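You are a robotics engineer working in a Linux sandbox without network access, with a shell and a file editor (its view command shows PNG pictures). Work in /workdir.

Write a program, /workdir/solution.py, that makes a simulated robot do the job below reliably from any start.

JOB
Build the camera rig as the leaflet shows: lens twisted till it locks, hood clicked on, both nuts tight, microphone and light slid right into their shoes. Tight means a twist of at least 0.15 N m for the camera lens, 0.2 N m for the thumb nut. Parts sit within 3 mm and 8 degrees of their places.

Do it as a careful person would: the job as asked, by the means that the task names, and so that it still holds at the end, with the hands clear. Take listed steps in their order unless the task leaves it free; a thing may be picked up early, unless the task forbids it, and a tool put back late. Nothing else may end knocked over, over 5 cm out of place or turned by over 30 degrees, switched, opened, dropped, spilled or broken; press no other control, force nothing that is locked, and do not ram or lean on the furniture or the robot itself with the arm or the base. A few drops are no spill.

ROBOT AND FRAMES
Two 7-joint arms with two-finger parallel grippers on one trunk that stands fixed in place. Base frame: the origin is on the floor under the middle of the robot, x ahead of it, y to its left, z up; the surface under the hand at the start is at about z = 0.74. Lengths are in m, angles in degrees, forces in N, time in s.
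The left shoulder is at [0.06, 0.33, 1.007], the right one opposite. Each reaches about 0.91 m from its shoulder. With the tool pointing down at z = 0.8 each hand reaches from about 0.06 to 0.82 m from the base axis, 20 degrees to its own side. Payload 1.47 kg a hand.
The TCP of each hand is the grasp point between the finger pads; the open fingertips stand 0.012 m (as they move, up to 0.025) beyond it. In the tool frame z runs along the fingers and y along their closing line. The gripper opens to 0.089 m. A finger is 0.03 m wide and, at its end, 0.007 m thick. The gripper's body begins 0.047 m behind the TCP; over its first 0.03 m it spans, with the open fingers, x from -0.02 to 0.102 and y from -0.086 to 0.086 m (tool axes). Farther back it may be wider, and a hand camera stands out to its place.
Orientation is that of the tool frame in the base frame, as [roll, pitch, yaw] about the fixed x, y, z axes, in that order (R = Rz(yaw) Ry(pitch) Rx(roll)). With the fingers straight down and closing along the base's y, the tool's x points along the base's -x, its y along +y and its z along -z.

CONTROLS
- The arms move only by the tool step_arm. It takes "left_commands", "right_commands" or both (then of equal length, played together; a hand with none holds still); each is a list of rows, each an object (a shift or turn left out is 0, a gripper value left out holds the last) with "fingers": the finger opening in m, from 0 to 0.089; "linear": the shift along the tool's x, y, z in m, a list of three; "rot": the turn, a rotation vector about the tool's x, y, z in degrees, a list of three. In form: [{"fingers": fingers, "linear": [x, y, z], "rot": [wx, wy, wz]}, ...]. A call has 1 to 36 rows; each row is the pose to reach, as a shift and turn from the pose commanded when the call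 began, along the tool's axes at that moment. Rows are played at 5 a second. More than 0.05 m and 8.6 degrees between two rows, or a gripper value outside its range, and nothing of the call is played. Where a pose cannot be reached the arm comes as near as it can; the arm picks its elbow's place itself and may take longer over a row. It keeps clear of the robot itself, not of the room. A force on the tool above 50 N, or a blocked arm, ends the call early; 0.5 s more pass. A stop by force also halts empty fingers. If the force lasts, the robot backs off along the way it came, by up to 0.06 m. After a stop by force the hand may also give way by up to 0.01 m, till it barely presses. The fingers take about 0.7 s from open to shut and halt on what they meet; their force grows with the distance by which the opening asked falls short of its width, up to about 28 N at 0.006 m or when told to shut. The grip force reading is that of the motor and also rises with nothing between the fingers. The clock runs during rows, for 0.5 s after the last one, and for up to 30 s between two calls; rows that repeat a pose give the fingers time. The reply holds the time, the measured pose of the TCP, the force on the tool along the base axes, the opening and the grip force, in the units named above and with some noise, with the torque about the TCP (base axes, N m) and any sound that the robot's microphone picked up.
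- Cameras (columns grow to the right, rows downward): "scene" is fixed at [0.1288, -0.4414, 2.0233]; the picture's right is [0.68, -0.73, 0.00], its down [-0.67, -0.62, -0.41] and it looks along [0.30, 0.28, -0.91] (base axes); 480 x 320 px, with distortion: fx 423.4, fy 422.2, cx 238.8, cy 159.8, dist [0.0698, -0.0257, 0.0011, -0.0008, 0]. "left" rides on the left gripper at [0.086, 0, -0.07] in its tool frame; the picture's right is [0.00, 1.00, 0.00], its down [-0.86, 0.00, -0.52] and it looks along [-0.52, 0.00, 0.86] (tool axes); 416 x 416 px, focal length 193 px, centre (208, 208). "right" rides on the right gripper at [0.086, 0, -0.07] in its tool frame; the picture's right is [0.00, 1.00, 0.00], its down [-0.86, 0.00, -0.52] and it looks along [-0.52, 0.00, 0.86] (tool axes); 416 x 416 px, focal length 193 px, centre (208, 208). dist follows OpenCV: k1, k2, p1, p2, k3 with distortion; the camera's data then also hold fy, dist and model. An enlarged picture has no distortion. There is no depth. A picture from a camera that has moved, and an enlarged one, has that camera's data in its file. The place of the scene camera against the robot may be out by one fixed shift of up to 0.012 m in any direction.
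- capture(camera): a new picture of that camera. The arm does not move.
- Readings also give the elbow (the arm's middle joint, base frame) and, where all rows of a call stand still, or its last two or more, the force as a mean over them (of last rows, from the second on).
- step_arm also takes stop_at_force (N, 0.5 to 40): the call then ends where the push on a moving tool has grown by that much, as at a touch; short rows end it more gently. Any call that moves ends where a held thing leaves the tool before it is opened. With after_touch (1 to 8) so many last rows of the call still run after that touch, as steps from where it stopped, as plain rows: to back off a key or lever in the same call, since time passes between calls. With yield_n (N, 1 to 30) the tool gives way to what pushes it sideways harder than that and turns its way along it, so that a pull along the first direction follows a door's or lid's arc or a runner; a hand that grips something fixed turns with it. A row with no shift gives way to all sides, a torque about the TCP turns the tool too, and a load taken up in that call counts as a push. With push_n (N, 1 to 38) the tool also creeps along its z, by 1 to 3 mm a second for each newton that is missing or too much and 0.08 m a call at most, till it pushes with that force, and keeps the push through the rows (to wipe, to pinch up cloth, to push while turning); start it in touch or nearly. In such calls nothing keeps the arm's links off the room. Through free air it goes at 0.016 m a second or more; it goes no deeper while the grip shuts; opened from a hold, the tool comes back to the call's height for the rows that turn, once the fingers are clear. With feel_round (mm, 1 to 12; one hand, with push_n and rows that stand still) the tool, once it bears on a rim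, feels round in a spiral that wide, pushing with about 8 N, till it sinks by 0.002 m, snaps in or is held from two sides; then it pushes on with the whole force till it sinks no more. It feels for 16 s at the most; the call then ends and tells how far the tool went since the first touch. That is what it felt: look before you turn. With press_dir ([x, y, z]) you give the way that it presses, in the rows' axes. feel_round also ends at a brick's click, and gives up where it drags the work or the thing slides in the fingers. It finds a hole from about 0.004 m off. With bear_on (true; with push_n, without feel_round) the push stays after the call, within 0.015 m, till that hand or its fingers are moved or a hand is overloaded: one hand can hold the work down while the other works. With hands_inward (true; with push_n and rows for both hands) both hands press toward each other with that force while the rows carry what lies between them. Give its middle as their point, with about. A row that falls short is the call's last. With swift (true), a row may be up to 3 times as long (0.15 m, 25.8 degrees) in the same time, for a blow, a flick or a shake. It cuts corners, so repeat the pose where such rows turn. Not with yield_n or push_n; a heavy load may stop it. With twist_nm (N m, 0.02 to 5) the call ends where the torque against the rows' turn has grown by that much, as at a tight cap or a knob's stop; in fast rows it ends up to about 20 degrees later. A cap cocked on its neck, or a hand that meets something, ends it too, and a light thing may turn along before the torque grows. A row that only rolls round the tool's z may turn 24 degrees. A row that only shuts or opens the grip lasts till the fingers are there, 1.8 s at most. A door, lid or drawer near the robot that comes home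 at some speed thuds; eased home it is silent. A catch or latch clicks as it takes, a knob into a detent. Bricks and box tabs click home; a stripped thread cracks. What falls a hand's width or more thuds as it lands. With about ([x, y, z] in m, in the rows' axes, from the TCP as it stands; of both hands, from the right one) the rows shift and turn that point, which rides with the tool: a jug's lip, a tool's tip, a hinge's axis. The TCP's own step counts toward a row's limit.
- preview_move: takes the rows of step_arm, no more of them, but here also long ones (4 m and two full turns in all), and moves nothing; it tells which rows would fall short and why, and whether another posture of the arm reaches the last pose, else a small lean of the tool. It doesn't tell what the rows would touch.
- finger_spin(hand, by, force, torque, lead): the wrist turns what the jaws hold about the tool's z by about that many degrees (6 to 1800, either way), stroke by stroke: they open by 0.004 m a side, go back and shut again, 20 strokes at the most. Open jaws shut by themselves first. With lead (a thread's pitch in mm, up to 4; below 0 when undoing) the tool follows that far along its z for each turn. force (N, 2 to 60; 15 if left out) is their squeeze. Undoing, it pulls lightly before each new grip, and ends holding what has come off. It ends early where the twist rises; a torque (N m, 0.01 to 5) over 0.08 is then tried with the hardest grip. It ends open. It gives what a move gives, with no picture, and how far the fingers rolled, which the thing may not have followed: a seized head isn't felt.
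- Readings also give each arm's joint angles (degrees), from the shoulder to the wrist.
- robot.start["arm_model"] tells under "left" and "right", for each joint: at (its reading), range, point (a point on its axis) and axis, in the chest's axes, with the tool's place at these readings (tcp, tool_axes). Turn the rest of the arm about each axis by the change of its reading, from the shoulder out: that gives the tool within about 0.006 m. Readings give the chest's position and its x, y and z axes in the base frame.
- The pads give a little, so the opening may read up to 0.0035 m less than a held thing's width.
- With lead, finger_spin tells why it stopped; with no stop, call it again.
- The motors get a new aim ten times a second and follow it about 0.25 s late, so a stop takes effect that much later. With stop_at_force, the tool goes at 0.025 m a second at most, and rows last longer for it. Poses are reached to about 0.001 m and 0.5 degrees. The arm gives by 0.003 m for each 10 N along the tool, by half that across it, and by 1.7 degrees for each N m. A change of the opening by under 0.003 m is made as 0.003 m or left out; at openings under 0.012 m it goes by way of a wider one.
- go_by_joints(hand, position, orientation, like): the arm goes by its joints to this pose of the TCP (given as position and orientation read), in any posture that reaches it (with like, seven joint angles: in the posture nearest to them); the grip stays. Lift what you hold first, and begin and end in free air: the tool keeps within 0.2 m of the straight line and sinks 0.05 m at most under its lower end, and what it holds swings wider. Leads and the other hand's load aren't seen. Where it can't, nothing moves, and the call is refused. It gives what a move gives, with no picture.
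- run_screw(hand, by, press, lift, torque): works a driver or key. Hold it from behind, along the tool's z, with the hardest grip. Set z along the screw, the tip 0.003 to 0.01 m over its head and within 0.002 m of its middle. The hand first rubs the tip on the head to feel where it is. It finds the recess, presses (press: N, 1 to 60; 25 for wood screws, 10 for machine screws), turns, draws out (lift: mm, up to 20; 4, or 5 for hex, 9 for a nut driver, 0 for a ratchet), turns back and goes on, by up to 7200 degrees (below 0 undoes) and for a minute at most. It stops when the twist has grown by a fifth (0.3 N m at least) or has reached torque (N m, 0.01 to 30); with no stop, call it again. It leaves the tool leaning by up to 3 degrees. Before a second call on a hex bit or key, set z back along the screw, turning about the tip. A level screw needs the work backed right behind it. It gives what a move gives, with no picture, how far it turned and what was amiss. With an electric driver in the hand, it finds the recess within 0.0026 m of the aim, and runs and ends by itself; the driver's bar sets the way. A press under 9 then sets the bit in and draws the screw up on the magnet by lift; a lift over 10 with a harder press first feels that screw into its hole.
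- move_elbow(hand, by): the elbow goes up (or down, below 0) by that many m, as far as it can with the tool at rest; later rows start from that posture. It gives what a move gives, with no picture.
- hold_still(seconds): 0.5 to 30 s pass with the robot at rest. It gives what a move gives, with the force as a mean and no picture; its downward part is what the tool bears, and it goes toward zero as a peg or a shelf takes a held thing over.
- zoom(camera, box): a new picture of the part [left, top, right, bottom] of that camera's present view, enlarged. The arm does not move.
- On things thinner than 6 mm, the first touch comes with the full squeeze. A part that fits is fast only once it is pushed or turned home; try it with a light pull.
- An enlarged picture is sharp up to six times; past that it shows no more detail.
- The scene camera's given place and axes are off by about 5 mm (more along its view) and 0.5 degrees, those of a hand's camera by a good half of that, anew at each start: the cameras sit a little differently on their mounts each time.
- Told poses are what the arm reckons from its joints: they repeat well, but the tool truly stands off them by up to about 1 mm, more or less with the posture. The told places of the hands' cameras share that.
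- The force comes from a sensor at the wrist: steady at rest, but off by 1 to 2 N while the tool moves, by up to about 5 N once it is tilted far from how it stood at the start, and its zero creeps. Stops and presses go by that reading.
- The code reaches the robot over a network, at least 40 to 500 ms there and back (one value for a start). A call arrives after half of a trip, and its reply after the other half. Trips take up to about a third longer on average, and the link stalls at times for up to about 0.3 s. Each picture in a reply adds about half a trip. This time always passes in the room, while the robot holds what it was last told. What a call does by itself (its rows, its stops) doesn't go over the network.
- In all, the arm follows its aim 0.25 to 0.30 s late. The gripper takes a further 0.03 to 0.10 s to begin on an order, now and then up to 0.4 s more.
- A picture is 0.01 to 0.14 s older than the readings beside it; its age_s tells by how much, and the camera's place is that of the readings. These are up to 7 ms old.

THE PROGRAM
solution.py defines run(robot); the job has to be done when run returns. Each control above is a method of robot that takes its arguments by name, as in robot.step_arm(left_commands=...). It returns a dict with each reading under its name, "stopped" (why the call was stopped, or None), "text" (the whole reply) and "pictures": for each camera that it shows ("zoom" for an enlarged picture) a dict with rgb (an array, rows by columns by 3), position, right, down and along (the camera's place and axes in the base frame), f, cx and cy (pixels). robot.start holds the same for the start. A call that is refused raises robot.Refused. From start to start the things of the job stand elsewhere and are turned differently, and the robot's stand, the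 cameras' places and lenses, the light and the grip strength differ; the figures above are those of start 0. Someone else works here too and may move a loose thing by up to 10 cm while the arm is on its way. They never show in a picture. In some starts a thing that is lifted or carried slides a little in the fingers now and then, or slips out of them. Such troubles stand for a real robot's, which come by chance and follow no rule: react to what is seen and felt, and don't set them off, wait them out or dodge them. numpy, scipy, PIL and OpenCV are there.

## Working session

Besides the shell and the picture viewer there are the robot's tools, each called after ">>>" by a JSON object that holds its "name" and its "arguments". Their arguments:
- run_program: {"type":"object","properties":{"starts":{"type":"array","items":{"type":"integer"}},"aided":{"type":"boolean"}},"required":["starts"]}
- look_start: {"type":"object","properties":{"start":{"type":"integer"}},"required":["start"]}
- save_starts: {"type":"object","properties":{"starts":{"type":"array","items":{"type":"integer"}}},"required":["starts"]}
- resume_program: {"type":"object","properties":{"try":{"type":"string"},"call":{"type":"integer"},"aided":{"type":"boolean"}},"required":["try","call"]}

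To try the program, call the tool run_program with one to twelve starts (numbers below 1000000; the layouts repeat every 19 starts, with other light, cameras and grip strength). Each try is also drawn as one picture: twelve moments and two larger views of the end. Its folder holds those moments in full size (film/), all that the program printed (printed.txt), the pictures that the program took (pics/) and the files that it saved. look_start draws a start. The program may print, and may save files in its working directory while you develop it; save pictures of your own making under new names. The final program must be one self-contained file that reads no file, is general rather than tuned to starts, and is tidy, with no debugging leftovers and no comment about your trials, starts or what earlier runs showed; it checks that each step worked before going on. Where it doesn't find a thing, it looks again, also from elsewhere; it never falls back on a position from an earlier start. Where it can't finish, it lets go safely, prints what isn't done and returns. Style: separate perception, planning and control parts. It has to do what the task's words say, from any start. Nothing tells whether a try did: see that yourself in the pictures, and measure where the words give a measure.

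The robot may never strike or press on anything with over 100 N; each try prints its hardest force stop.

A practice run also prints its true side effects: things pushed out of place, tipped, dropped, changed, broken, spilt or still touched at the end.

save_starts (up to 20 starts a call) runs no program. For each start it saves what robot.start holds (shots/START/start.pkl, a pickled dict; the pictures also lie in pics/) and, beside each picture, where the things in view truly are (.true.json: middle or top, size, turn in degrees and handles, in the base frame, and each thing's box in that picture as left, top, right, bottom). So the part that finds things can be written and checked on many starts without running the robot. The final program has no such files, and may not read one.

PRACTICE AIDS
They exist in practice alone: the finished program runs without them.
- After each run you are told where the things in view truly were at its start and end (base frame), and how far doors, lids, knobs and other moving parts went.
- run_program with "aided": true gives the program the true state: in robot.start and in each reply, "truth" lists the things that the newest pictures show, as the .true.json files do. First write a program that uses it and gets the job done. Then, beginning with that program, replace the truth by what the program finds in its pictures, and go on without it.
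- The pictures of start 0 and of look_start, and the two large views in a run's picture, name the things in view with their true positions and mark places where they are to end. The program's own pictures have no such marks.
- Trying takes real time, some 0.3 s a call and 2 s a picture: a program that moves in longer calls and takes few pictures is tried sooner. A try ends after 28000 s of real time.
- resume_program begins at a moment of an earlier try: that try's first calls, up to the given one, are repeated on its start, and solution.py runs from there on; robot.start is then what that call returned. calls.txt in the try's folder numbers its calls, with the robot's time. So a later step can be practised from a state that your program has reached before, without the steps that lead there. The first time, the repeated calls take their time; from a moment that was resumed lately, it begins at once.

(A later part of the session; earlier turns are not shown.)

```bash
cd /workdir; ls; wc -l src/*.py; cat src/80_job.py
```

```text
build.py
dev
lib.py
mont.py
pics
runs
shots
solution.py
src
start0
   113 src/00_head.py
   151 src/10_shape.py
   304 src/15_things.py
   167 src/30_vision.py
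   107 src/32_fit.py
   169 src/34_find.py
   111 src/36_eyes.py
    95 src/40_kin.py
   444 src/45_plan.py
   134 src/60_arms.py
   233 src/70_handle.py
   307 src/80_job.py
  2335 total


# ======================================================================================
# Control: joining parts
# ======================================================================================

def ways_in():
    """For each kind of part, its poses on the way to its seat, in the seat's frame."""
    def along(axis, *distances):
        return [shift(*axis * d * MM) for d in distances]

    shoe = [shift(0, -0.0235, 0.03), shift(0, -0.0235, 0.005), shift(0, -0.0235, 0), np.eye(4)]
    return {"battery": along(EZ, 45, 13, 0), "camera": along(EY, 45, 13, 0),
            "lens": along(EZ, 28, 9) + [turn(EZ, 20), turn(EZ, -20)], "hood": along(EZ, 28, 10, 0),
            "grip": along(EZ, 125, 99, 0), "bar": along(EZ, 50, 25, 0), "nut": along(EZ, 40, 15, 0),
            "microphone": shoe, "light": shoe, "filter": [shift(0, -0.003, 0.07), shift(0, -0.003, 0.047), np.eye(4)]}


class Fitter(Handler):
    """Joins a part to the rig, in one of the ways that the leaflet shows, and checks the joint."""

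    LENS_TWIST, NUT_TWIST = 0.3, 0.35
    CAMERA_HOLDS = tuple(Pinch((x, 19, 22), EZ, 44, (14, 8)) for x in (-45, 45))

    def __init__(self, robot):
        super().__init__(robot)
        self.watching = False

    # ---- lining up

    def views_of(self, thing, hand):
        """Pictures of a part and its seat by the hand at work, and by the other one if it is watching."""
        area = np.vstack([thing.surroundings(), apply(thing.goal(), thing.kind.cloud), thing.host.cloud()])
        views = [self.eyes.look(h, area) for h in ((hand, hand.other) if self.watching else (hand,))]
        if not self.eyes.locate_rig(views):
            self.doubt_rig = True
            raise Trouble("the base does not show where it was")
        return views

    def sight(self, thing):
        """Measures a held part and the rig in the same pictures."""
        self.check_load(thing.carrier)
        if not self.eyes.locate_held(self.views_of(thing, thing.carrier), thing):
            raise Trouble(f"the {thing.name} does not show in the fingers")

    def post_watch(self, thing, busy):
        """Brings the free hand's camera to a place from which it sees the work from another side."""
        reach = self.planner.lookout(thing.carrier.other, thing, busy)
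        self.watching = reach is not None
        if reach:
            self.enter(reach, 1, alone=False)

    @contextlib.contextmanager
    def lined_up(self, thing):
        """Brings a part just before its seat; gives the hand and its poses for moves in the seat's frame.

        After trouble, the hand leaves by the way it came.
        """
        way = ways_in()[thing.name.split()[-1]]
        place = self.bring(thing, Site(thing.goal(), way, upright=thing.name.endswith("nut")))
        hand = place.hand

        def tool(move):
            return thing.goal() @ move @ place.twin @ inverse(thing.local)

        self.enter(place, 0)
        self.arms.glide(hand, [tool(way[0])], stride=0.015)
        self.post_watch(thing, [tool(way[1]), tool(way[-1]), tool(way[-1]) @ shift(z=-0.06), place.poses[0]])
        self.sight(thing)
        self.arms.glide(hand, [tool(way[0])], stride=0.01)
        outside = hand.aim
        try:
            self.arms.touch(hand, tool(way[1]), 4)
            self.sight(thing)
            self.arms.settle(hand, tool(way[1]))
            yield hand, tool
        except Trouble:
            if thing.carrier is hand:
                self.arms.touch(hand, outside, 8, 0.005)
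            else:
                self.withdraw(hand)
            raise

    @contextlib.contextmanager
    def steadied(self, hand, thing, pinches, busy):
        """Has a hand hold a fitted part still while the other hand works at the busy poses."""
        reach = self.planner.steadying(hand, thing, pinches, busy)
        if not reach:
            raise Trouble(f"the {thing.name} can't be held still")
        self.enter(reach, 1, alone=False)
        self.close_in(hand, reach.poses[-1])
        self.grip(thing, hand, reach.grasp)
        self.watching = True
        try:
            yield
        finally:
            self.withdraw(hand)
            self.rise(hand)

    # ---- pushing and checking

    def slide_home(self, thing, hand, target, force=5):
        """Moves a part straight into a loose seat till it bears there; on the rim, it feels for the way in."""
        direction, start, free = unit(target[:3, 3] - hand.aim[:3, 3]), hand.aim, hand.force
        for search in (3, 3, 5, None):
            short = (target - hand.pose)[:3, 3] @ direction
            touched = self.arms.touch(hand, moved(hand.aim, (max(short, 0) + 0.007) * direction), force)
            self.check_load(hand)
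            short = (target - hand.pose)[:3, 3] @ direction
            if -0.004 < short < 0.002 and (touched or (free - hand.force) @ direction > 1.5):
                return
            if short < 0 or not search:
                break
            self.arms.press(hand, direction, 8, feel_round=search)
            self.arms.relax(hand, free)
        self.arms.touch(hand, start, 8)
        raise Trouble(f"the {thing.name} did not go into its place")

    def shove(self, hand, direction, free, limit, step):
        """Pushes step by step till a catch is heard or the push reaches a limit; tells whether either came."""
        for _ in range(14):
            if self.arms.heard("snap", "click") or (free - hand.force) @ direction > limit:
                return True
            self.arms.nudge(hand, step * direction)
        return False

    def confirm(self, thing, hand):
        """Checks in pictures that a part sits in its place."""
        offset = self.eyes.misplacement(self.views_of(thing, hand), thing)
        if offset is None or offset[0] > 3 * MM or offset[1] > 8:
            print("CONFIRM FAILED", thing.name, offset)

    # ---- the kinds of joint

    def drop_in(self, thing):
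        """Lowers a part into its brackets or over the posts."""
        with self.lined_up(thing) as (hand, tool):
            free = hand.force
            self.slide_home(thing, hand, tool(np.eye(4)))
            self.arms.relax(hand, free * (1, 1, 0))
            self.let_go(thing, thing.host)
        self.confirm(thing, hand)

    def twist_on(self, lens):
        """Pushes the lens into the mount and turns it clockwise, stroke by stroke, till it is tight."""
        with self.lined_up(lens) as (hand, tool):
            self.arms.glide(hand, [tool(shift(z=0.009) @ turn(EZ, 20))], sweep=4)
            self.slide_home(lens, hand, tool(turn(EZ, 20)), 3)
            centre, axis, start = lens.pose[:3, 3], lens.pose[:3, 2], hand.aim
            stroke = [turn_about(centre, axis, -a) @ start for a in np.arange(3, 41, 3)]
            for _ in range(6):
                slack = hand.moment(centre, axis)
                self.arms.play(hand, stroke + stroke[-1:] * 2, twist_nm=0.2)
                for _ in range(8):
                    twist = hand.moment(centre, axis) - slack
                    print("twist", twist)
                    if not 0.1 < twist < self.LENS_TWIST:
                        break
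                    self.arms.play(hand, [turn_about(centre, axis, -2) @ hand.aim] * 4)
                if twist >= self.LENS_TWIST:
                    break
                if lens.carrier is hand and not self.holds_fast(hand, axis):
                    raise Trouble("the lens did not catch in its mount")
                lens.put(lens.goal(), lens.host)
                self.arms.set_fingers(hand, lens.width + 0.01)
                self.arms.glide(hand, [start], sweep=5)
                self.arms.set_fingers(hand, 0)
            else:
                raise Trouble("the lens did not lock")
            self.let_go(lens, lens.host)
        self.confirm(lens, hand)

    def holds_fast(self, hand, direction):
        """Tries a joint with a light pull."""
        before = hand.force
        self.arms.nudge(hand, 0.003 * direction)
        pull = (before - hand.force) @ direction
        print("pull", pull, hand.force)
        self.arms.nudge(hand, -0.003 * direction)
        return pull > 1.0

    def click_on(self, hood):
        """Pushes the hood onto the lens till it clicks, while the other hand holds the camera."""
        with self.lined_up(hood) as (hand, tool):
            with self.steadied(hand.other, self.world.things["camera"], self.CAMERA_HOLDS, [tool(np.eye(4))]):
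                self.sight(hood)
                self.arms.settle(hand, tool(shift(z=0.009)))
                free, inward = hand.force, -hood.goal()[:3, 2]
                self.slide_home(hood, hand, tool(shift(z=0.001)))
                self.shove(hand, inward, free, 32, 0.003)
                clicked = self.arms.heard("snap", "click")
                self.arms.relax(hand, free)
                if not clicked and not self.holds_fast(hand, -inward):
                    raise Trouble("the hood did not click")
                self.let_go(hood, hood.host)
        self.confirm(hood, hand)

    def screw_on(self, nut):
        """Sets a nut on its post's thread and spins it down tight."""
        with self.lined_up(nut) as (hand, tool):
            self.slide_home(nut, hand, tool(shift(z=0.007)), 4)
            nut.put(nut.goal(), nut.host)
            for _ in range(6):
                if self.arms.spin(hand, 900, self.NUT_TWIST, 1.15):
                    break
                self.arms.settle(hand, moved(hand.aim, (nut.pose - hand.aim)[:3, 3] * (1, 1, 0)))
            else:
                raise Trouble(f"the {nut.name} did not come tight")
            self.back_off(hand)
        self.confirm(nut, hand)

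    def slide_in(self, thing):
        """Sets a foot on the bar, toe first, and slides it along that into its shoe, up to the stop."""
        with self.lined_up(thing) as (hand, tool):
            free, along = hand.force, thing.goal()[:3, 1]
            for aside in (0, 0.002, -0.002):
                start = shift(aside, -0.0235, 0) @ turn_about((0, 0.01, 0), EX, -1)
                self.arms.settle(hand, tool(raised(start, 0.004)))
                if not self.arms.touch(hand, tool(raised(start, -0.005)), 2, 0.002):
                    raise Trouble(f"the {thing.name} did not meet the bar")
                self.arms.nudge(hand, -0.0006 * EZ)
                mouth = hand.aim
                self.arms.touch(hand, moved(mouth, 0.029 * along), 5, 0.002)
                stopped = self.shove(hand, along, free, 4.5, 0.001)
                short = (tool(np.eye(4)) - hand.pose)[:3, 3] @ along
                self.arms.relax(hand, free)
                self.check_load(hand)
                if stopped and abs(short) < 0.003:
                    break
                self.arms.touch(hand, mouth, 6, 0.003)
            else:
                raise Trouble(f"the {thing.name} did not go into its shoe")
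            self.let_go(thing, thing.host)
        self.confirm(thing, hand)

    def slot_in(self, thing):
        """Lays the filter against the light's face and slides it down that into the slot."""
        with self.lined_up(thing) as (hand, tool):
            self.arms.touch(hand, tool(shift(0, -0.003, 0.0375)), 4, 0.002)
            self.arms.touch(hand, tool(shift(0, 0.002, 0.0375)), 1.5, 0.001)
            print("face", (inverse(thing.goal()) @ thing.pose)[:3, 3] * 1000, hand.force)
            self.slide_home(thing, hand, raised(hand.aim, (tool(np.eye(4)) - hand.aim)[2, 3]), 4)
            self.let_go(thing, thing.host)
        self.confirm(thing, hand)


# ======================================================================================
# The job
# ======================================================================================

class Builder(Fitter):
    """The steps of the leaflet."""

    TRIES = 6

    def attempt(self, step, thing):
        """Does a step, and tries it again after trouble."""
        self.world.pair_up()
        for _ in range(self.TRIES):
            try:
                for needed in (self.world.base, thing):
                    if not needed.known:
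                        self.find(needed)
                return step(thing)
            except Trouble as trouble:
                print(f"{thing.name}: {trouble}")
                self.recover()
        raise Trouble(f"the {thing.name} could not be dealt with")

    def recover(self):
        if self.last_reach:
            self.planner.shunned.append((self.last_reach.hand, self.last_reach.poses[-1]))
        for hand in self.world.hands:
            with contextlib.suppress(Trouble):
                self.check_load(hand)
            with contextlib.suppress(Trouble):
                if not self.world.load(hand) and hand.pose[2, 3] < GATE_Z - 0.1:
                    self.withdraw(hand)
                self.rise(hand)

    def face_base(self, base):
        """Turns the base round if its lens side faces away."""
        if base.pose[0, 1] < 0 or base.carrier:
            if not base.carrier:
                self.turned = base.pose @ turn(EZ, 180)
            self.set_down(base, table_site(self.turned))

    def clear_front(self, _):
        zone = cKDTree(self.planner.front_zone()[:, :2])
        for thing in self.world.loose():
            if thing.name not in ("base", "lens") and thing.known and zone.query(thing.cloud()[:, :2])[0].min() < 0.006:
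                self.attempt(self.set_aside, thing)

    def steps(self):
        things = self.world.things
        return [(step, things[name]) for step, name in [
            (self.face_base, "base"), (self.drop_in, "battery"), (self.drop_in, "camera"), (self.clear_front, "base"),
            (self.twist_on, "lens"), (self.click_on, "hood"), (self.drop_in, "left grip"), (self.drop_in, "right grip"),
            (self.drop_in, "bar"), (self.screw_on, "left nut"), (self.screw_on, "right nut"),
            (self.slide_in, "microphone"), (self.slide_in, "light"), (self.slot_in, "filter")]]


def run(robot):
    builder = Builder(robot)
    builder.survey()
    for step, thing in builder.steps():
        builder.attempt(step, thing)
```

```bash
cd /workdir; cat src/00_head.py src/15_things.py; cat dev/mk.py; cat dev/lg.sh; ls dev
```

```text
"""Builds the camera rig of the leaflet, step by step, with two arms and their hand cameras.

Parts of this file: geometry, models of the things, perception, planning, control, the job.
Lengths are in metres, angles in degrees, poses are 4 x 4 matrices.
"""
import contextlib
import functools
import itertools

import cv2
import numpy as np
from scipy import ndimage
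from scipy.spatial import ConvexHull, cKDTree
from scipy.spatial.transform import Rotation

MM = 0.001
TABLE_Z = 0.74
EX, EY, EZ = np.eye(3)


class Trouble(Exception):
    """A step did not work as planned."""


class Refusal(Trouble):
    """The robot refused a call; nothing moved."""


# ======================================================================================
# Geometry
# ======================================================================================

def unit(v):
    v = np.asarray(v, float)
    return v / np.maximum(np.linalg.norm(v, axis=-1, keepdims=True), 1e-12)


def pose(rotation=None, position=None):
    t = np.eye(4)
    if rotation is not None:
        t[:3, :3] = rotation
    if position is not None:
        t[:3, 3] = position
    return t


def shift(x=0.0, y=0.0, z=0.0):
    return pose(position=(x, y, z))


def turn(axis, degrees):
    return pose(cv2.Rodrigues(unit(axis) * np.radians(degrees))[0])


def turn_about(point, axis, degrees):
    return shift(*point) @ turn(axis, degrees) @ shift(*-np.asarray(point))


def inverse(t):
    return pose(t[:3, :3].T, -t[:3, :3].T @ t[:3, 3])


def apply(t, points):
    return np.asarray(points) @ t[:3, :3].T + t[:3, 3]


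def rotation_vector(t):
    return Rotation.from_matrix(t[:3, :3]).as_rotvec(degrees=True)


def small_motion(v):
    """The pose for a shift v[:3] and a rotation vector v[3:] in radians."""
    return pose(cv2.Rodrigues(np.array(v[3:6], float))[0], v[:3])


def difference(a, b):
    """Distance and angle between two poses."""
    return np.linalg.norm(a[:3, 3] - b[:3, 3]), np.linalg.norm(rotation_vector(inverse(a) @ b))


def blend(a, b, s):
    step = Rotation.from_rotvec(s * rotation_vector(inverse(a) @ b), degrees=True).as_matrix()
    return pose(a[:3, :3] @ step, (1 - s) * a[:3, 3] + s * b[:3, 3])


def flat_pose(x, y, yaw, z=TABLE_Z):
    return shift(x, y, z) @ turn(EZ, yaw)


def yaw_of(t):
    return np.degrees(np.arctan2(t[1, 0], t[0, 0]))


def wrap(angle, period=360.0):
    return (angle + period / 2) % period - period / 2


def frame(y_axis, z_axis, position=(0, 0, 0)):
    z = unit(z_axis)
    x = unit(np.cross(y_axis, z))
    return pose(np.column_stack([x, np.cross(z, x), z]), position)


def raised(t, height):
    return shift(z=height) @ t


def moved(t, vector):
    return shift(*vector) @ t


def angle_between(a, b):
    return np.degrees(np.arccos(np.clip(unit(a) @ unit(b), -1, 1)))


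ALONG_X = pose(np.column_stack([EY, EZ, EX]))
ALONG_Y = pose(np.column_stack([EX, EZ, -EY]))
SIDES = (-1, 1)


def base_shape():
    s = Shape().paint("slate").box((-130, 130), (-52.5, 52.5), (1, 13), 2.6).paint("red")
    section = [(0, 13), (4, 13), (4, 21.75), (1.4, 21.75), (0, 18.55)]
    for y, half_x, half_y, arm in ((-17.5, 56.5, 22.5, 12), (32.5, 34.5, 11.5, 8)):
        for i, j in itertools.product(SIDES, SIDES):
            s.prism([(i * (half_x + u), z) for u, z in section], -y - j * (half_y - arm), -y - j * (half_y + 4), ALONG_Y)
            s.prism([(y + j * (half_y + u), z) for u, z in section], i * (half_x - arm), i * (half_x + 4), ALONG_X)
    for i in SIDES:
        at = shift(i * 0.108, -0.0175)
        s.paint("metal").turned([(3.8, 13), (3.8, 105.2), (3, 106.8)], at=at).circle(3.8, 13, at).circle(3, 106.8, at)
    return s


def camera_shape():
    s = Shape().paint("metal").box((-56, 56), (-33, 33), (0, 44), 4)
    s.paint("dark").box((-56, 56), (-22.5, 10.5), (4, 44.1), seen=False)
    for y in (-22.5, 10.5):
        s.line((-52, y, 44.1), (52, y, 44.1))
    s.box((-9, 9), (-6, 6), (44, 44.4))
    for x, radius, height in ((-42, 4.6, 35), (-25, 7.5, 34.5), (36, 8.5, 34.5)):
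        s.cylinder(radius, 33, height, at=shift(x * MM, 0, 0.022) @ turn(EX, -90))
    return s.paint("metal").cylinder(27, 44, 50, 20.3)


def lens_shape():
    s = Shape().paint("metal").cylinder(20, 0, 4.8)
    s.paint("dark").cylinder(27, 4.8, 40.8).turned([(27.4, 18), (27.4, 34)]).cylinder(24.4, 40.8, 46.5)
    return s.circle(23.2, 47.3).paint("glass").cylinder(17.9, 47.2, 47.4)


def hood_shape():
    return Shape().cylinder(28.95, 0, 21.8, 24.85)


def battery_shape():
    return Shape().paint("blue").box((-33.9, 33.9), (-10.9, 10.9), (0, 50), 2.7)


def grip_shape():
    s = Shape().paint("wood").turned([(14.1, 0), (16.1, 18.5), (16.85, 37), (16.1, 55.5), (14.1, 73.8)])
    return s.circle(14.1, 0).circle(14.1, 73.8).circle(4.25, 0).circle(4.25, 73.8)


def bar_shape():
    s = Shape().paint("slate").box((-125, 125), (-25, 25), (0, 8.9), 0.65).paint("metal")
    for i in SIDES:
        s.circle(4.45, 0, shift(i * 0.108)).circle(4.45, 8.9, shift(i * 0.108))
        at = shift(i * 0.048)
        s.box((-14.6, 14.6), (20.4, 24.3), (8.9, 15.7), at=at)
        for k in SIDES:
            s.prism([(k * 14.6, -1), (k * 14.6, 20.4), (k * 6.8, 20.4), (k * 6.8, 3.2), (k * 8.8, -1)], 12.6, 15.7, at)
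            s.box((k * 10.6, k * 14.6), (-1, 20.4), (8.9, 12.6), seen=False, at=at)
            s.line((k * 14.6, -1, 8.9), (k * 14.6, 20.4, 8.9), at=at)
    return s


def nut_shape():
    return Shape().paint("red").cylinder(13.45, 0, 13.8).circle(4.15, 0).circle(4.15, 13.8)


def foot_shape(y):
    outline = [(-10, y - 10), (10, y - 10), (10, y + 8.5), (8.5, y + 10), (-8.5, y + 10), (-10, y + 8.5)]
    return Shape().prism(outline, 0, 3).box((-6, 6), (y - 7.3, y + 7.3), (3, 13.4))


def microphone_shape():
    at = shift(z=0.0233) @ turn(EX, -90)
    s = foot_shape(3.3).cylinder(9.9, 7.35, 39.1, at=at).paint("red").cylinder(10, 12.1, 15.4, at=at)
    foam = [(6.55, -38.9), (9.75, -38), (12.1, -35.7), (12.95, -32.5), (12.95, 5.3), (12.5, 6.7), (11.6, 7.35)]
    return s.paint("foam").turned(foam, at=at)


def light_shape():
    s = foot_shape(-0.3).box((-34.9, 34.9), (-4.3, 11.6), (13.2, 59.8), 1.7)
    s.paint("panel").box((-30.3, 30.3), (-4.5, -4.3), (17, 58)).paint("dark")
    s.box((-34.9, 34.9), (-11.9, -4.3), (13.2, 17))
    for i in SIDES:
        s.box((i * 31.8, i * 34.9), (-11.9, -4.3), (17, 51.6)).box((i * 28.2, i * 31.8), (-11.9, -8.9), (17, 49.6))
    return s


def filter_shape():
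    plate = [(-28, 0), (28, 0), (30.9, 2.9), (30.9, 43.6), (-30.9, 43.6), (-30.9, 2.9)]
    return Shape().paint("amber").prism(plate, -1.6, 1.6, ALONG_Y).box((-11.6, 11.6), (-1.6, 1.6), (43.6, 59.4))


def filter_in_block_shape():
    return filter_shape().paint("wood").box((-42, 42), (-18, 18), (-4, 14), seen=False)


def finger_tip(gap):
    """How far the fingertips stand beyond the TCP at an opening."""
    return np.sqrt(0.055 ** 2 - (gap / 2 - 0.008935) ** 2) - 0.030039


def gripper_boxes(gap):
    """The +y half of the gripper as boxes in the tool frame: x, y and z spans and a margin, in mm."""
    g, t = gap / 2 / MM, finger_tip(gap) / MM
    return [((-16, 16), (g, g + 6.5), (t - 42, t - 3), 1), ((-13, 13), (g, g + 6.5), (t - 3, t), 1),
            ((-8, 8), (g + 6, g + 13), (t - 45, t - 9), 1.5), ((-14, 14), (g, g + 20), (t - 60, t - 42), 3),
            ((-8, 8), (g, g + 32), (t - 72, t - 52), 4), ((-8, 8), (min(g, 14), g + 44), (t - 104, t - 64), 5),
            ((-24, 24), (0, 51), (-80, -47), 5), ((-38, 38), (0, 51), (-150, -80), 6),
            ((-57, -33), (0, 16), (-122, -84), 6), ((70, 106), (0, 14), (-105, -66), 6),
            ((30, 90), (0, 14), (-135, -95), 6), ((-42, 42), (0, 42), (-290, -150), 8)]


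@functools.cache
def gripper_shape(gap):
    s = Shape()
    for (xs, ys, zs, _), side in itertools.product(gripper_boxes(gap)[:7], SIDES):
        s.box(xs, side * np.array(ys), zs, seen=False)
    return s


class Pinch:
    """A pair of opposite faces to take a thing by; in mm.

    The fingertips pass the middle by one of the depths. The cost marks pinches that hold less well. The
    tool may come from the angles round the pinch's axis, and lean across it.
    """

    def __init__(self, middle, axis, width, depths, cost=0.0, angles=range(-165, 181, 15), leans=(0,)):
        self.middle, self.axis, self.width = np.array(middle) * MM, axis, width * MM
        self.depths, self.cost, self.angles, self.leans = np.array(depths) * MM, cost, angles, leans


class Kind:
    """A kind of part: its shape, its pinches, its symmetry about z, and the ways it can rest.

    The first rest is the one it is laid out in: raised by its holder, if it has one, which may hide some of it.
    """

    def __init__(self, shape, pinches, fold=1, tipped=(), holder=0.0, with_holder=None):
        self.shape, self.pinches, self.fold = shape, pinches, fold
        self.holder, self.with_holder = holder, with_holder
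        self.round = fold > 2
        self.cloud = shape.cloud
        corners = np.vstack(shape.solids)
        self.middle = (corners.min(0) + corners.max(0)) / 2
        self.radius = np.linalg.norm(corners - self.middle, axis=1).max()
        self.twins = [turn(EZ, 360 * k / fold) for k in range(fold)]
        self.rests = [shift(z=holder)]
        for axis, degrees in tipped:
            rest = turn(axis, degrees) @ shift(*-self.middle)
            self.rests.append(raised(rest, -apply(rest, corners)[:, 2].min()))

    def shape_at(self, resting):
        return self.with_holder if self.with_holder and resting[2, 2] > 0.9 else self.shape


def make_kinds():
    return {
        "base": Kind(base_shape(), [Pinch((0, 30.5, 17), EX, 77, (3.4,))]),
        "battery": Kind(battery_shape(), [Pinch((0, 0, 34), EY, 22, (8,)), Pinch((0, 0, 34), EX, 68, (8,), 0.5),
                                          Pinch((0, 0, 25), EX, 68, (2, 7), 1), Pinch((0, 0, 25), EZ, 50, (7,), 1)],
                        2, [(EX, 90), (EY, 90)]),
        "camera": Kind(camera_shape(), [Pinch((5.5, 0, 26), EY, 66, (12,)), Pinch((-45, 19, 22), EZ, 44, (11,)),
                                        Pinch((45, 19, 22), EZ, 44, (11,)), Pinch((-45, -19, 22), EZ, 44, (11,), 1),
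                                        Pinch((45, -19, 22), EZ, 44, (11,), 1)],
                       1, [(EX, 90), (EX, -90), (EX, 180), (EY, 90), (EY, -90)]),
        "lens": Kind(lens_shape(), [Pinch((0, 0, 27), EY, 54, (12, 7))], 12, [(EX, 90), (EX, 180)]),
        "hood": Kind(hood_shape(), [Pinch((0, 0, 14), EY, 58, (9, 6, 2.5))], 12, [(EX, 90)]),
        "grip": Kind(grip_shape(), [Pinch((0, 0, 42), EY, 32, (11, 8))], 12, [(EX, 90)]),
        "bar": Kind(bar_shape(), [Pinch((0, 0, 4.5), EY, 50, (2.5,), 2)]
                    + [Pinch((x, 0, 4.5), EY, 50, (7.5, 5), abs(x) / 40, range(-30, 31, 15), (0, -8, 8, -15, 15))
                       for x in (0, -24, 24, -48, 48)],
                    1, [(EX, 0), (EX, 180)], 0.014),
        "nut": Kind(nut_shape(), [Pinch((0, 0, 8), EY, 27, (4.5,))], 12, [(EX, 90)]),
        "microphone": Kind(microphone_shape(), [Pinch((0, -6, 23.3), EX, 26, (9, 4))], 1, [(EY, 95), (EY, -95)]),
        "light": Kind(light_shape(), [Pinch((0, 0, 30), EX, 70, (13, 4, -6)), Pinch((0, 3.6, 46), EY, 16, (8,), 1)],
                      1, [(EX, 90), (EX, -90), (EY, 90), (EY, -90), (EX, 180)]),
        "filter": Kind(filter_shape(), [Pinch((0, 0, 53), EY, 3.2, (6.5,)), Pinch((0, 0, 53), EX, 23.2, (6.5,), 1.5),
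                                        Pinch((0, 0, 18), EX, 62, (0.5, 10), 3)], 2, [(EX, 90)], 0.004, filter_in_block_shape()),
    }


class Thing:
    """One part and what is known of it.

    Its seat is its place on its host, the part that takes it. Its carrier is the hand that holds it, the
    host it is fitted to, or None on the table; local is its pose on that carrier.
    """

    def __init__(self, name, kind, host=None, seat=None):
        self.name, self.kind, self.host, self.seat = name, kind, host, seat
        self.carrier, self.local, self.width = None, np.eye(4), None
        self.found, self.last_seen = False, None

    @property
    def pose(self):
        return self.local if self.carrier is None else self.carrier.pose @ self.local

    @property
    def fitted(self):
        return isinstance(self.carrier, Thing)

    @property
    def shape(self):
        return self.kind.shape if self.carrier else self.kind.shape_at(self.local)

    @property
    def known(self):
        return self.carrier.known if self.fitted else self.found

    def lose(self):
        self.last_seen = self.middle()
        self.local, self.carrier, self.found = self.pose, None, False

    def take(self, hand, where):
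        self.put(where, hand)
        self.width = hand.gap

    def put(self, where, carrier=None):
        self.carrier, self.found = carrier, True
        self.local = where if carrier is None else inverse(carrier.pose) @ where

    def depth(self):
        return self.carrier.depth() + 1 if self.fitted else 0

    def middle(self):
        return apply(self.pose, self.kind.middle)

    def cloud(self):
        return apply(self.pose, self.shape.cloud)

    def surroundings(self):
        return self.middle() + 1.15 * (self.cloud() - self.middle()) + 0.012 * unit(self.cloud() - self.middle())

    def goal(self):
        return self.host.pose @ self.seat


class Hand:
    """One arm's last readings. aim is the pose it was last told, mount the told place of its camera in the
    tool frame, and flaw how the camera truly sits against that."""

    def __init__(self, name):
        self.name, self.side = name, 1 if name == "left" else -1
        self.pose = self.aim = self.joints = self.gap = self.force = self.torque = self.mount = self.other = None
        self.flaw = np.eye(4)

    def moment(self, point, axis):
        """The torque on the hand about an axis through a point."""
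        return (self.torque + np.cross(self.pose[:3, 3] - point, self.force)) @ axis


class World:
    """All that is known: hands, parts, points on other things (clutter) and points of bare table.

    On the base, x runs along it and -y is the lens side.
    """

    def __init__(self):
        self.hands = left, right = Hand("left"), Hand("right")
        left.other, right.other = right, left
        self.clutter, self.bare = np.zeros((0, 3)), np.zeros((0, 2))
        kinds, self.things = make_kinds(), {}
        for name, host, seat in [
                ("base", None, None),
                ("battery", "base", shift(0, 0.0325, 0.013)),
                ("camera", "base", shift(0, 0.0045, 0.046) @ turn(EX, 90)),
                ("lens", "camera", shift(z=0.0452)),
                ("hood", "lens", shift(z=0.041)),
                ("left grip", "base", shift(-0.108, -0.0175, 0.013)),
                ("right grip", "base", shift(0.108, -0.0175, 0.013)),
                ("bar", "base", shift(0, -0.0175, 0.087)),
                ("left nut", "base", shift(-0.108, -0.0175, 0.096)),
                ("right nut", "base", shift(0.108, -0.0175, 0.096)),
                ("microphone", "bar", shift(-0.048, 0.0071, 0.009)),
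                ("light", "bar", shift(0.048, 0.0107, 0.009)),
                ("filter", "light", shift(0, -0.0065, 0.017))]:
            self.things[name] = Thing(name, kinds[name.split()[-1]], self.things.get(host), seat)
        self.base = self.things["base"]

    def known(self):
        return [thing for thing in self.things.values() if thing.known]

    def lost(self):
        return [thing for thing in self.things.values() if not thing.known and not thing.fitted]

    def loose(self):
        return [thing for thing in self.known() if thing.carrier is None]

    def riders(self, host):
        """All that is fitted to a thing, or to that again."""
        direct = [thing for thing in self.things.values() if thing.carrier is host]
        return direct + [rider for thing in direct for rider in self.riders(thing)]

    def load(self, hand):
        return next((thing for thing in self.things.values() if thing.carrier is hand), None)

    def pair_up(self):
        """Of two loose parts alike, the one farther left is to go left."""
        for kind in ("grip", "nut"):
            left, right = self.things["left " + kind], self.things["right " + kind]
            if left in self.loose() and right in self.loose() and left.middle()[1] < right.middle()[1]:
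                left.local, right.local = right.local, left.local
import sys,glob,pickle
sys.path.insert(0,'/workdir')
from build import build
a=dict(x.split('=') for x in sys.argv[1:])
res=None
if 'from' in a:
    r,k=a['from'].split(':'); d=glob.glob(f'/workdir/runs/{r}*')[0]; st=pickle.load(open(f'{d}/state{int(k):02d}.pkl','rb'))
    for p in st['start']['pictures'].values(): p['rgb']=[0]*len(p['rgb'])
    st['bare']=st['bare'].astype('float32'); st['clutter']=st['clutter'].astype('float32')
    res=pickle.dumps(st); print('resume',d.split('/')[-1],'call',st['n'])
open('/tmp/cfg.py','w').write(f"import base64,zlib\nRESUME={'zlib.decompress(base64.b64decode(%r))'%__import__('base64').b64encode(__import__('zlib').compress(res)) if res else None}\nUPTO={a.get('upto',99)}\nTRIES={a.get('tries',6)}\n")
build(['/tmp/cfg.py','/workdir/dev/hook.py']+(['/workdir/dev/'+a['x']] if 'x' in a else [])); build(out='lib.py')
#!/bin/bash
# lg.sh RUN FROM TO : compact log
f=$(ls -d /workdir/runs/$1*|head -1)/log.txt
awk -v a=${2:-0} -v b=${3:-99999} '/^[0-9]+ t/{n=$1} n>=a&&n<=b' $f | grep -v "look zoom\|look capture" | sed 's/  */ /g; s/stopped in row/STOP/; s/ (left hand)//; s/ (right hand)//; s/changed by as much as was asked/force/; s/stop_at_force/saf/' | cut -c1-${W:-200}
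col.py
crop.py
dims.py
ds.py
e1.py
e10.py
e2.py
e3.py
e4.py
e5.py
e6.py
e7.py
e8.py
e9.py
eye0.pkl
hook.py
lay.py
lg.sh
lib_old.py
mk.py
mo.py
rf.py
sh2.py
show.py
src_old
start0.py
sub.py
tb.py
tc.py
tc2.py
tf.py
tf2.py
tools.py
tp.py
x.pkl
x0.py
x1.py
x2.py
x3.py
y1.py
y2.py
y3.py
```

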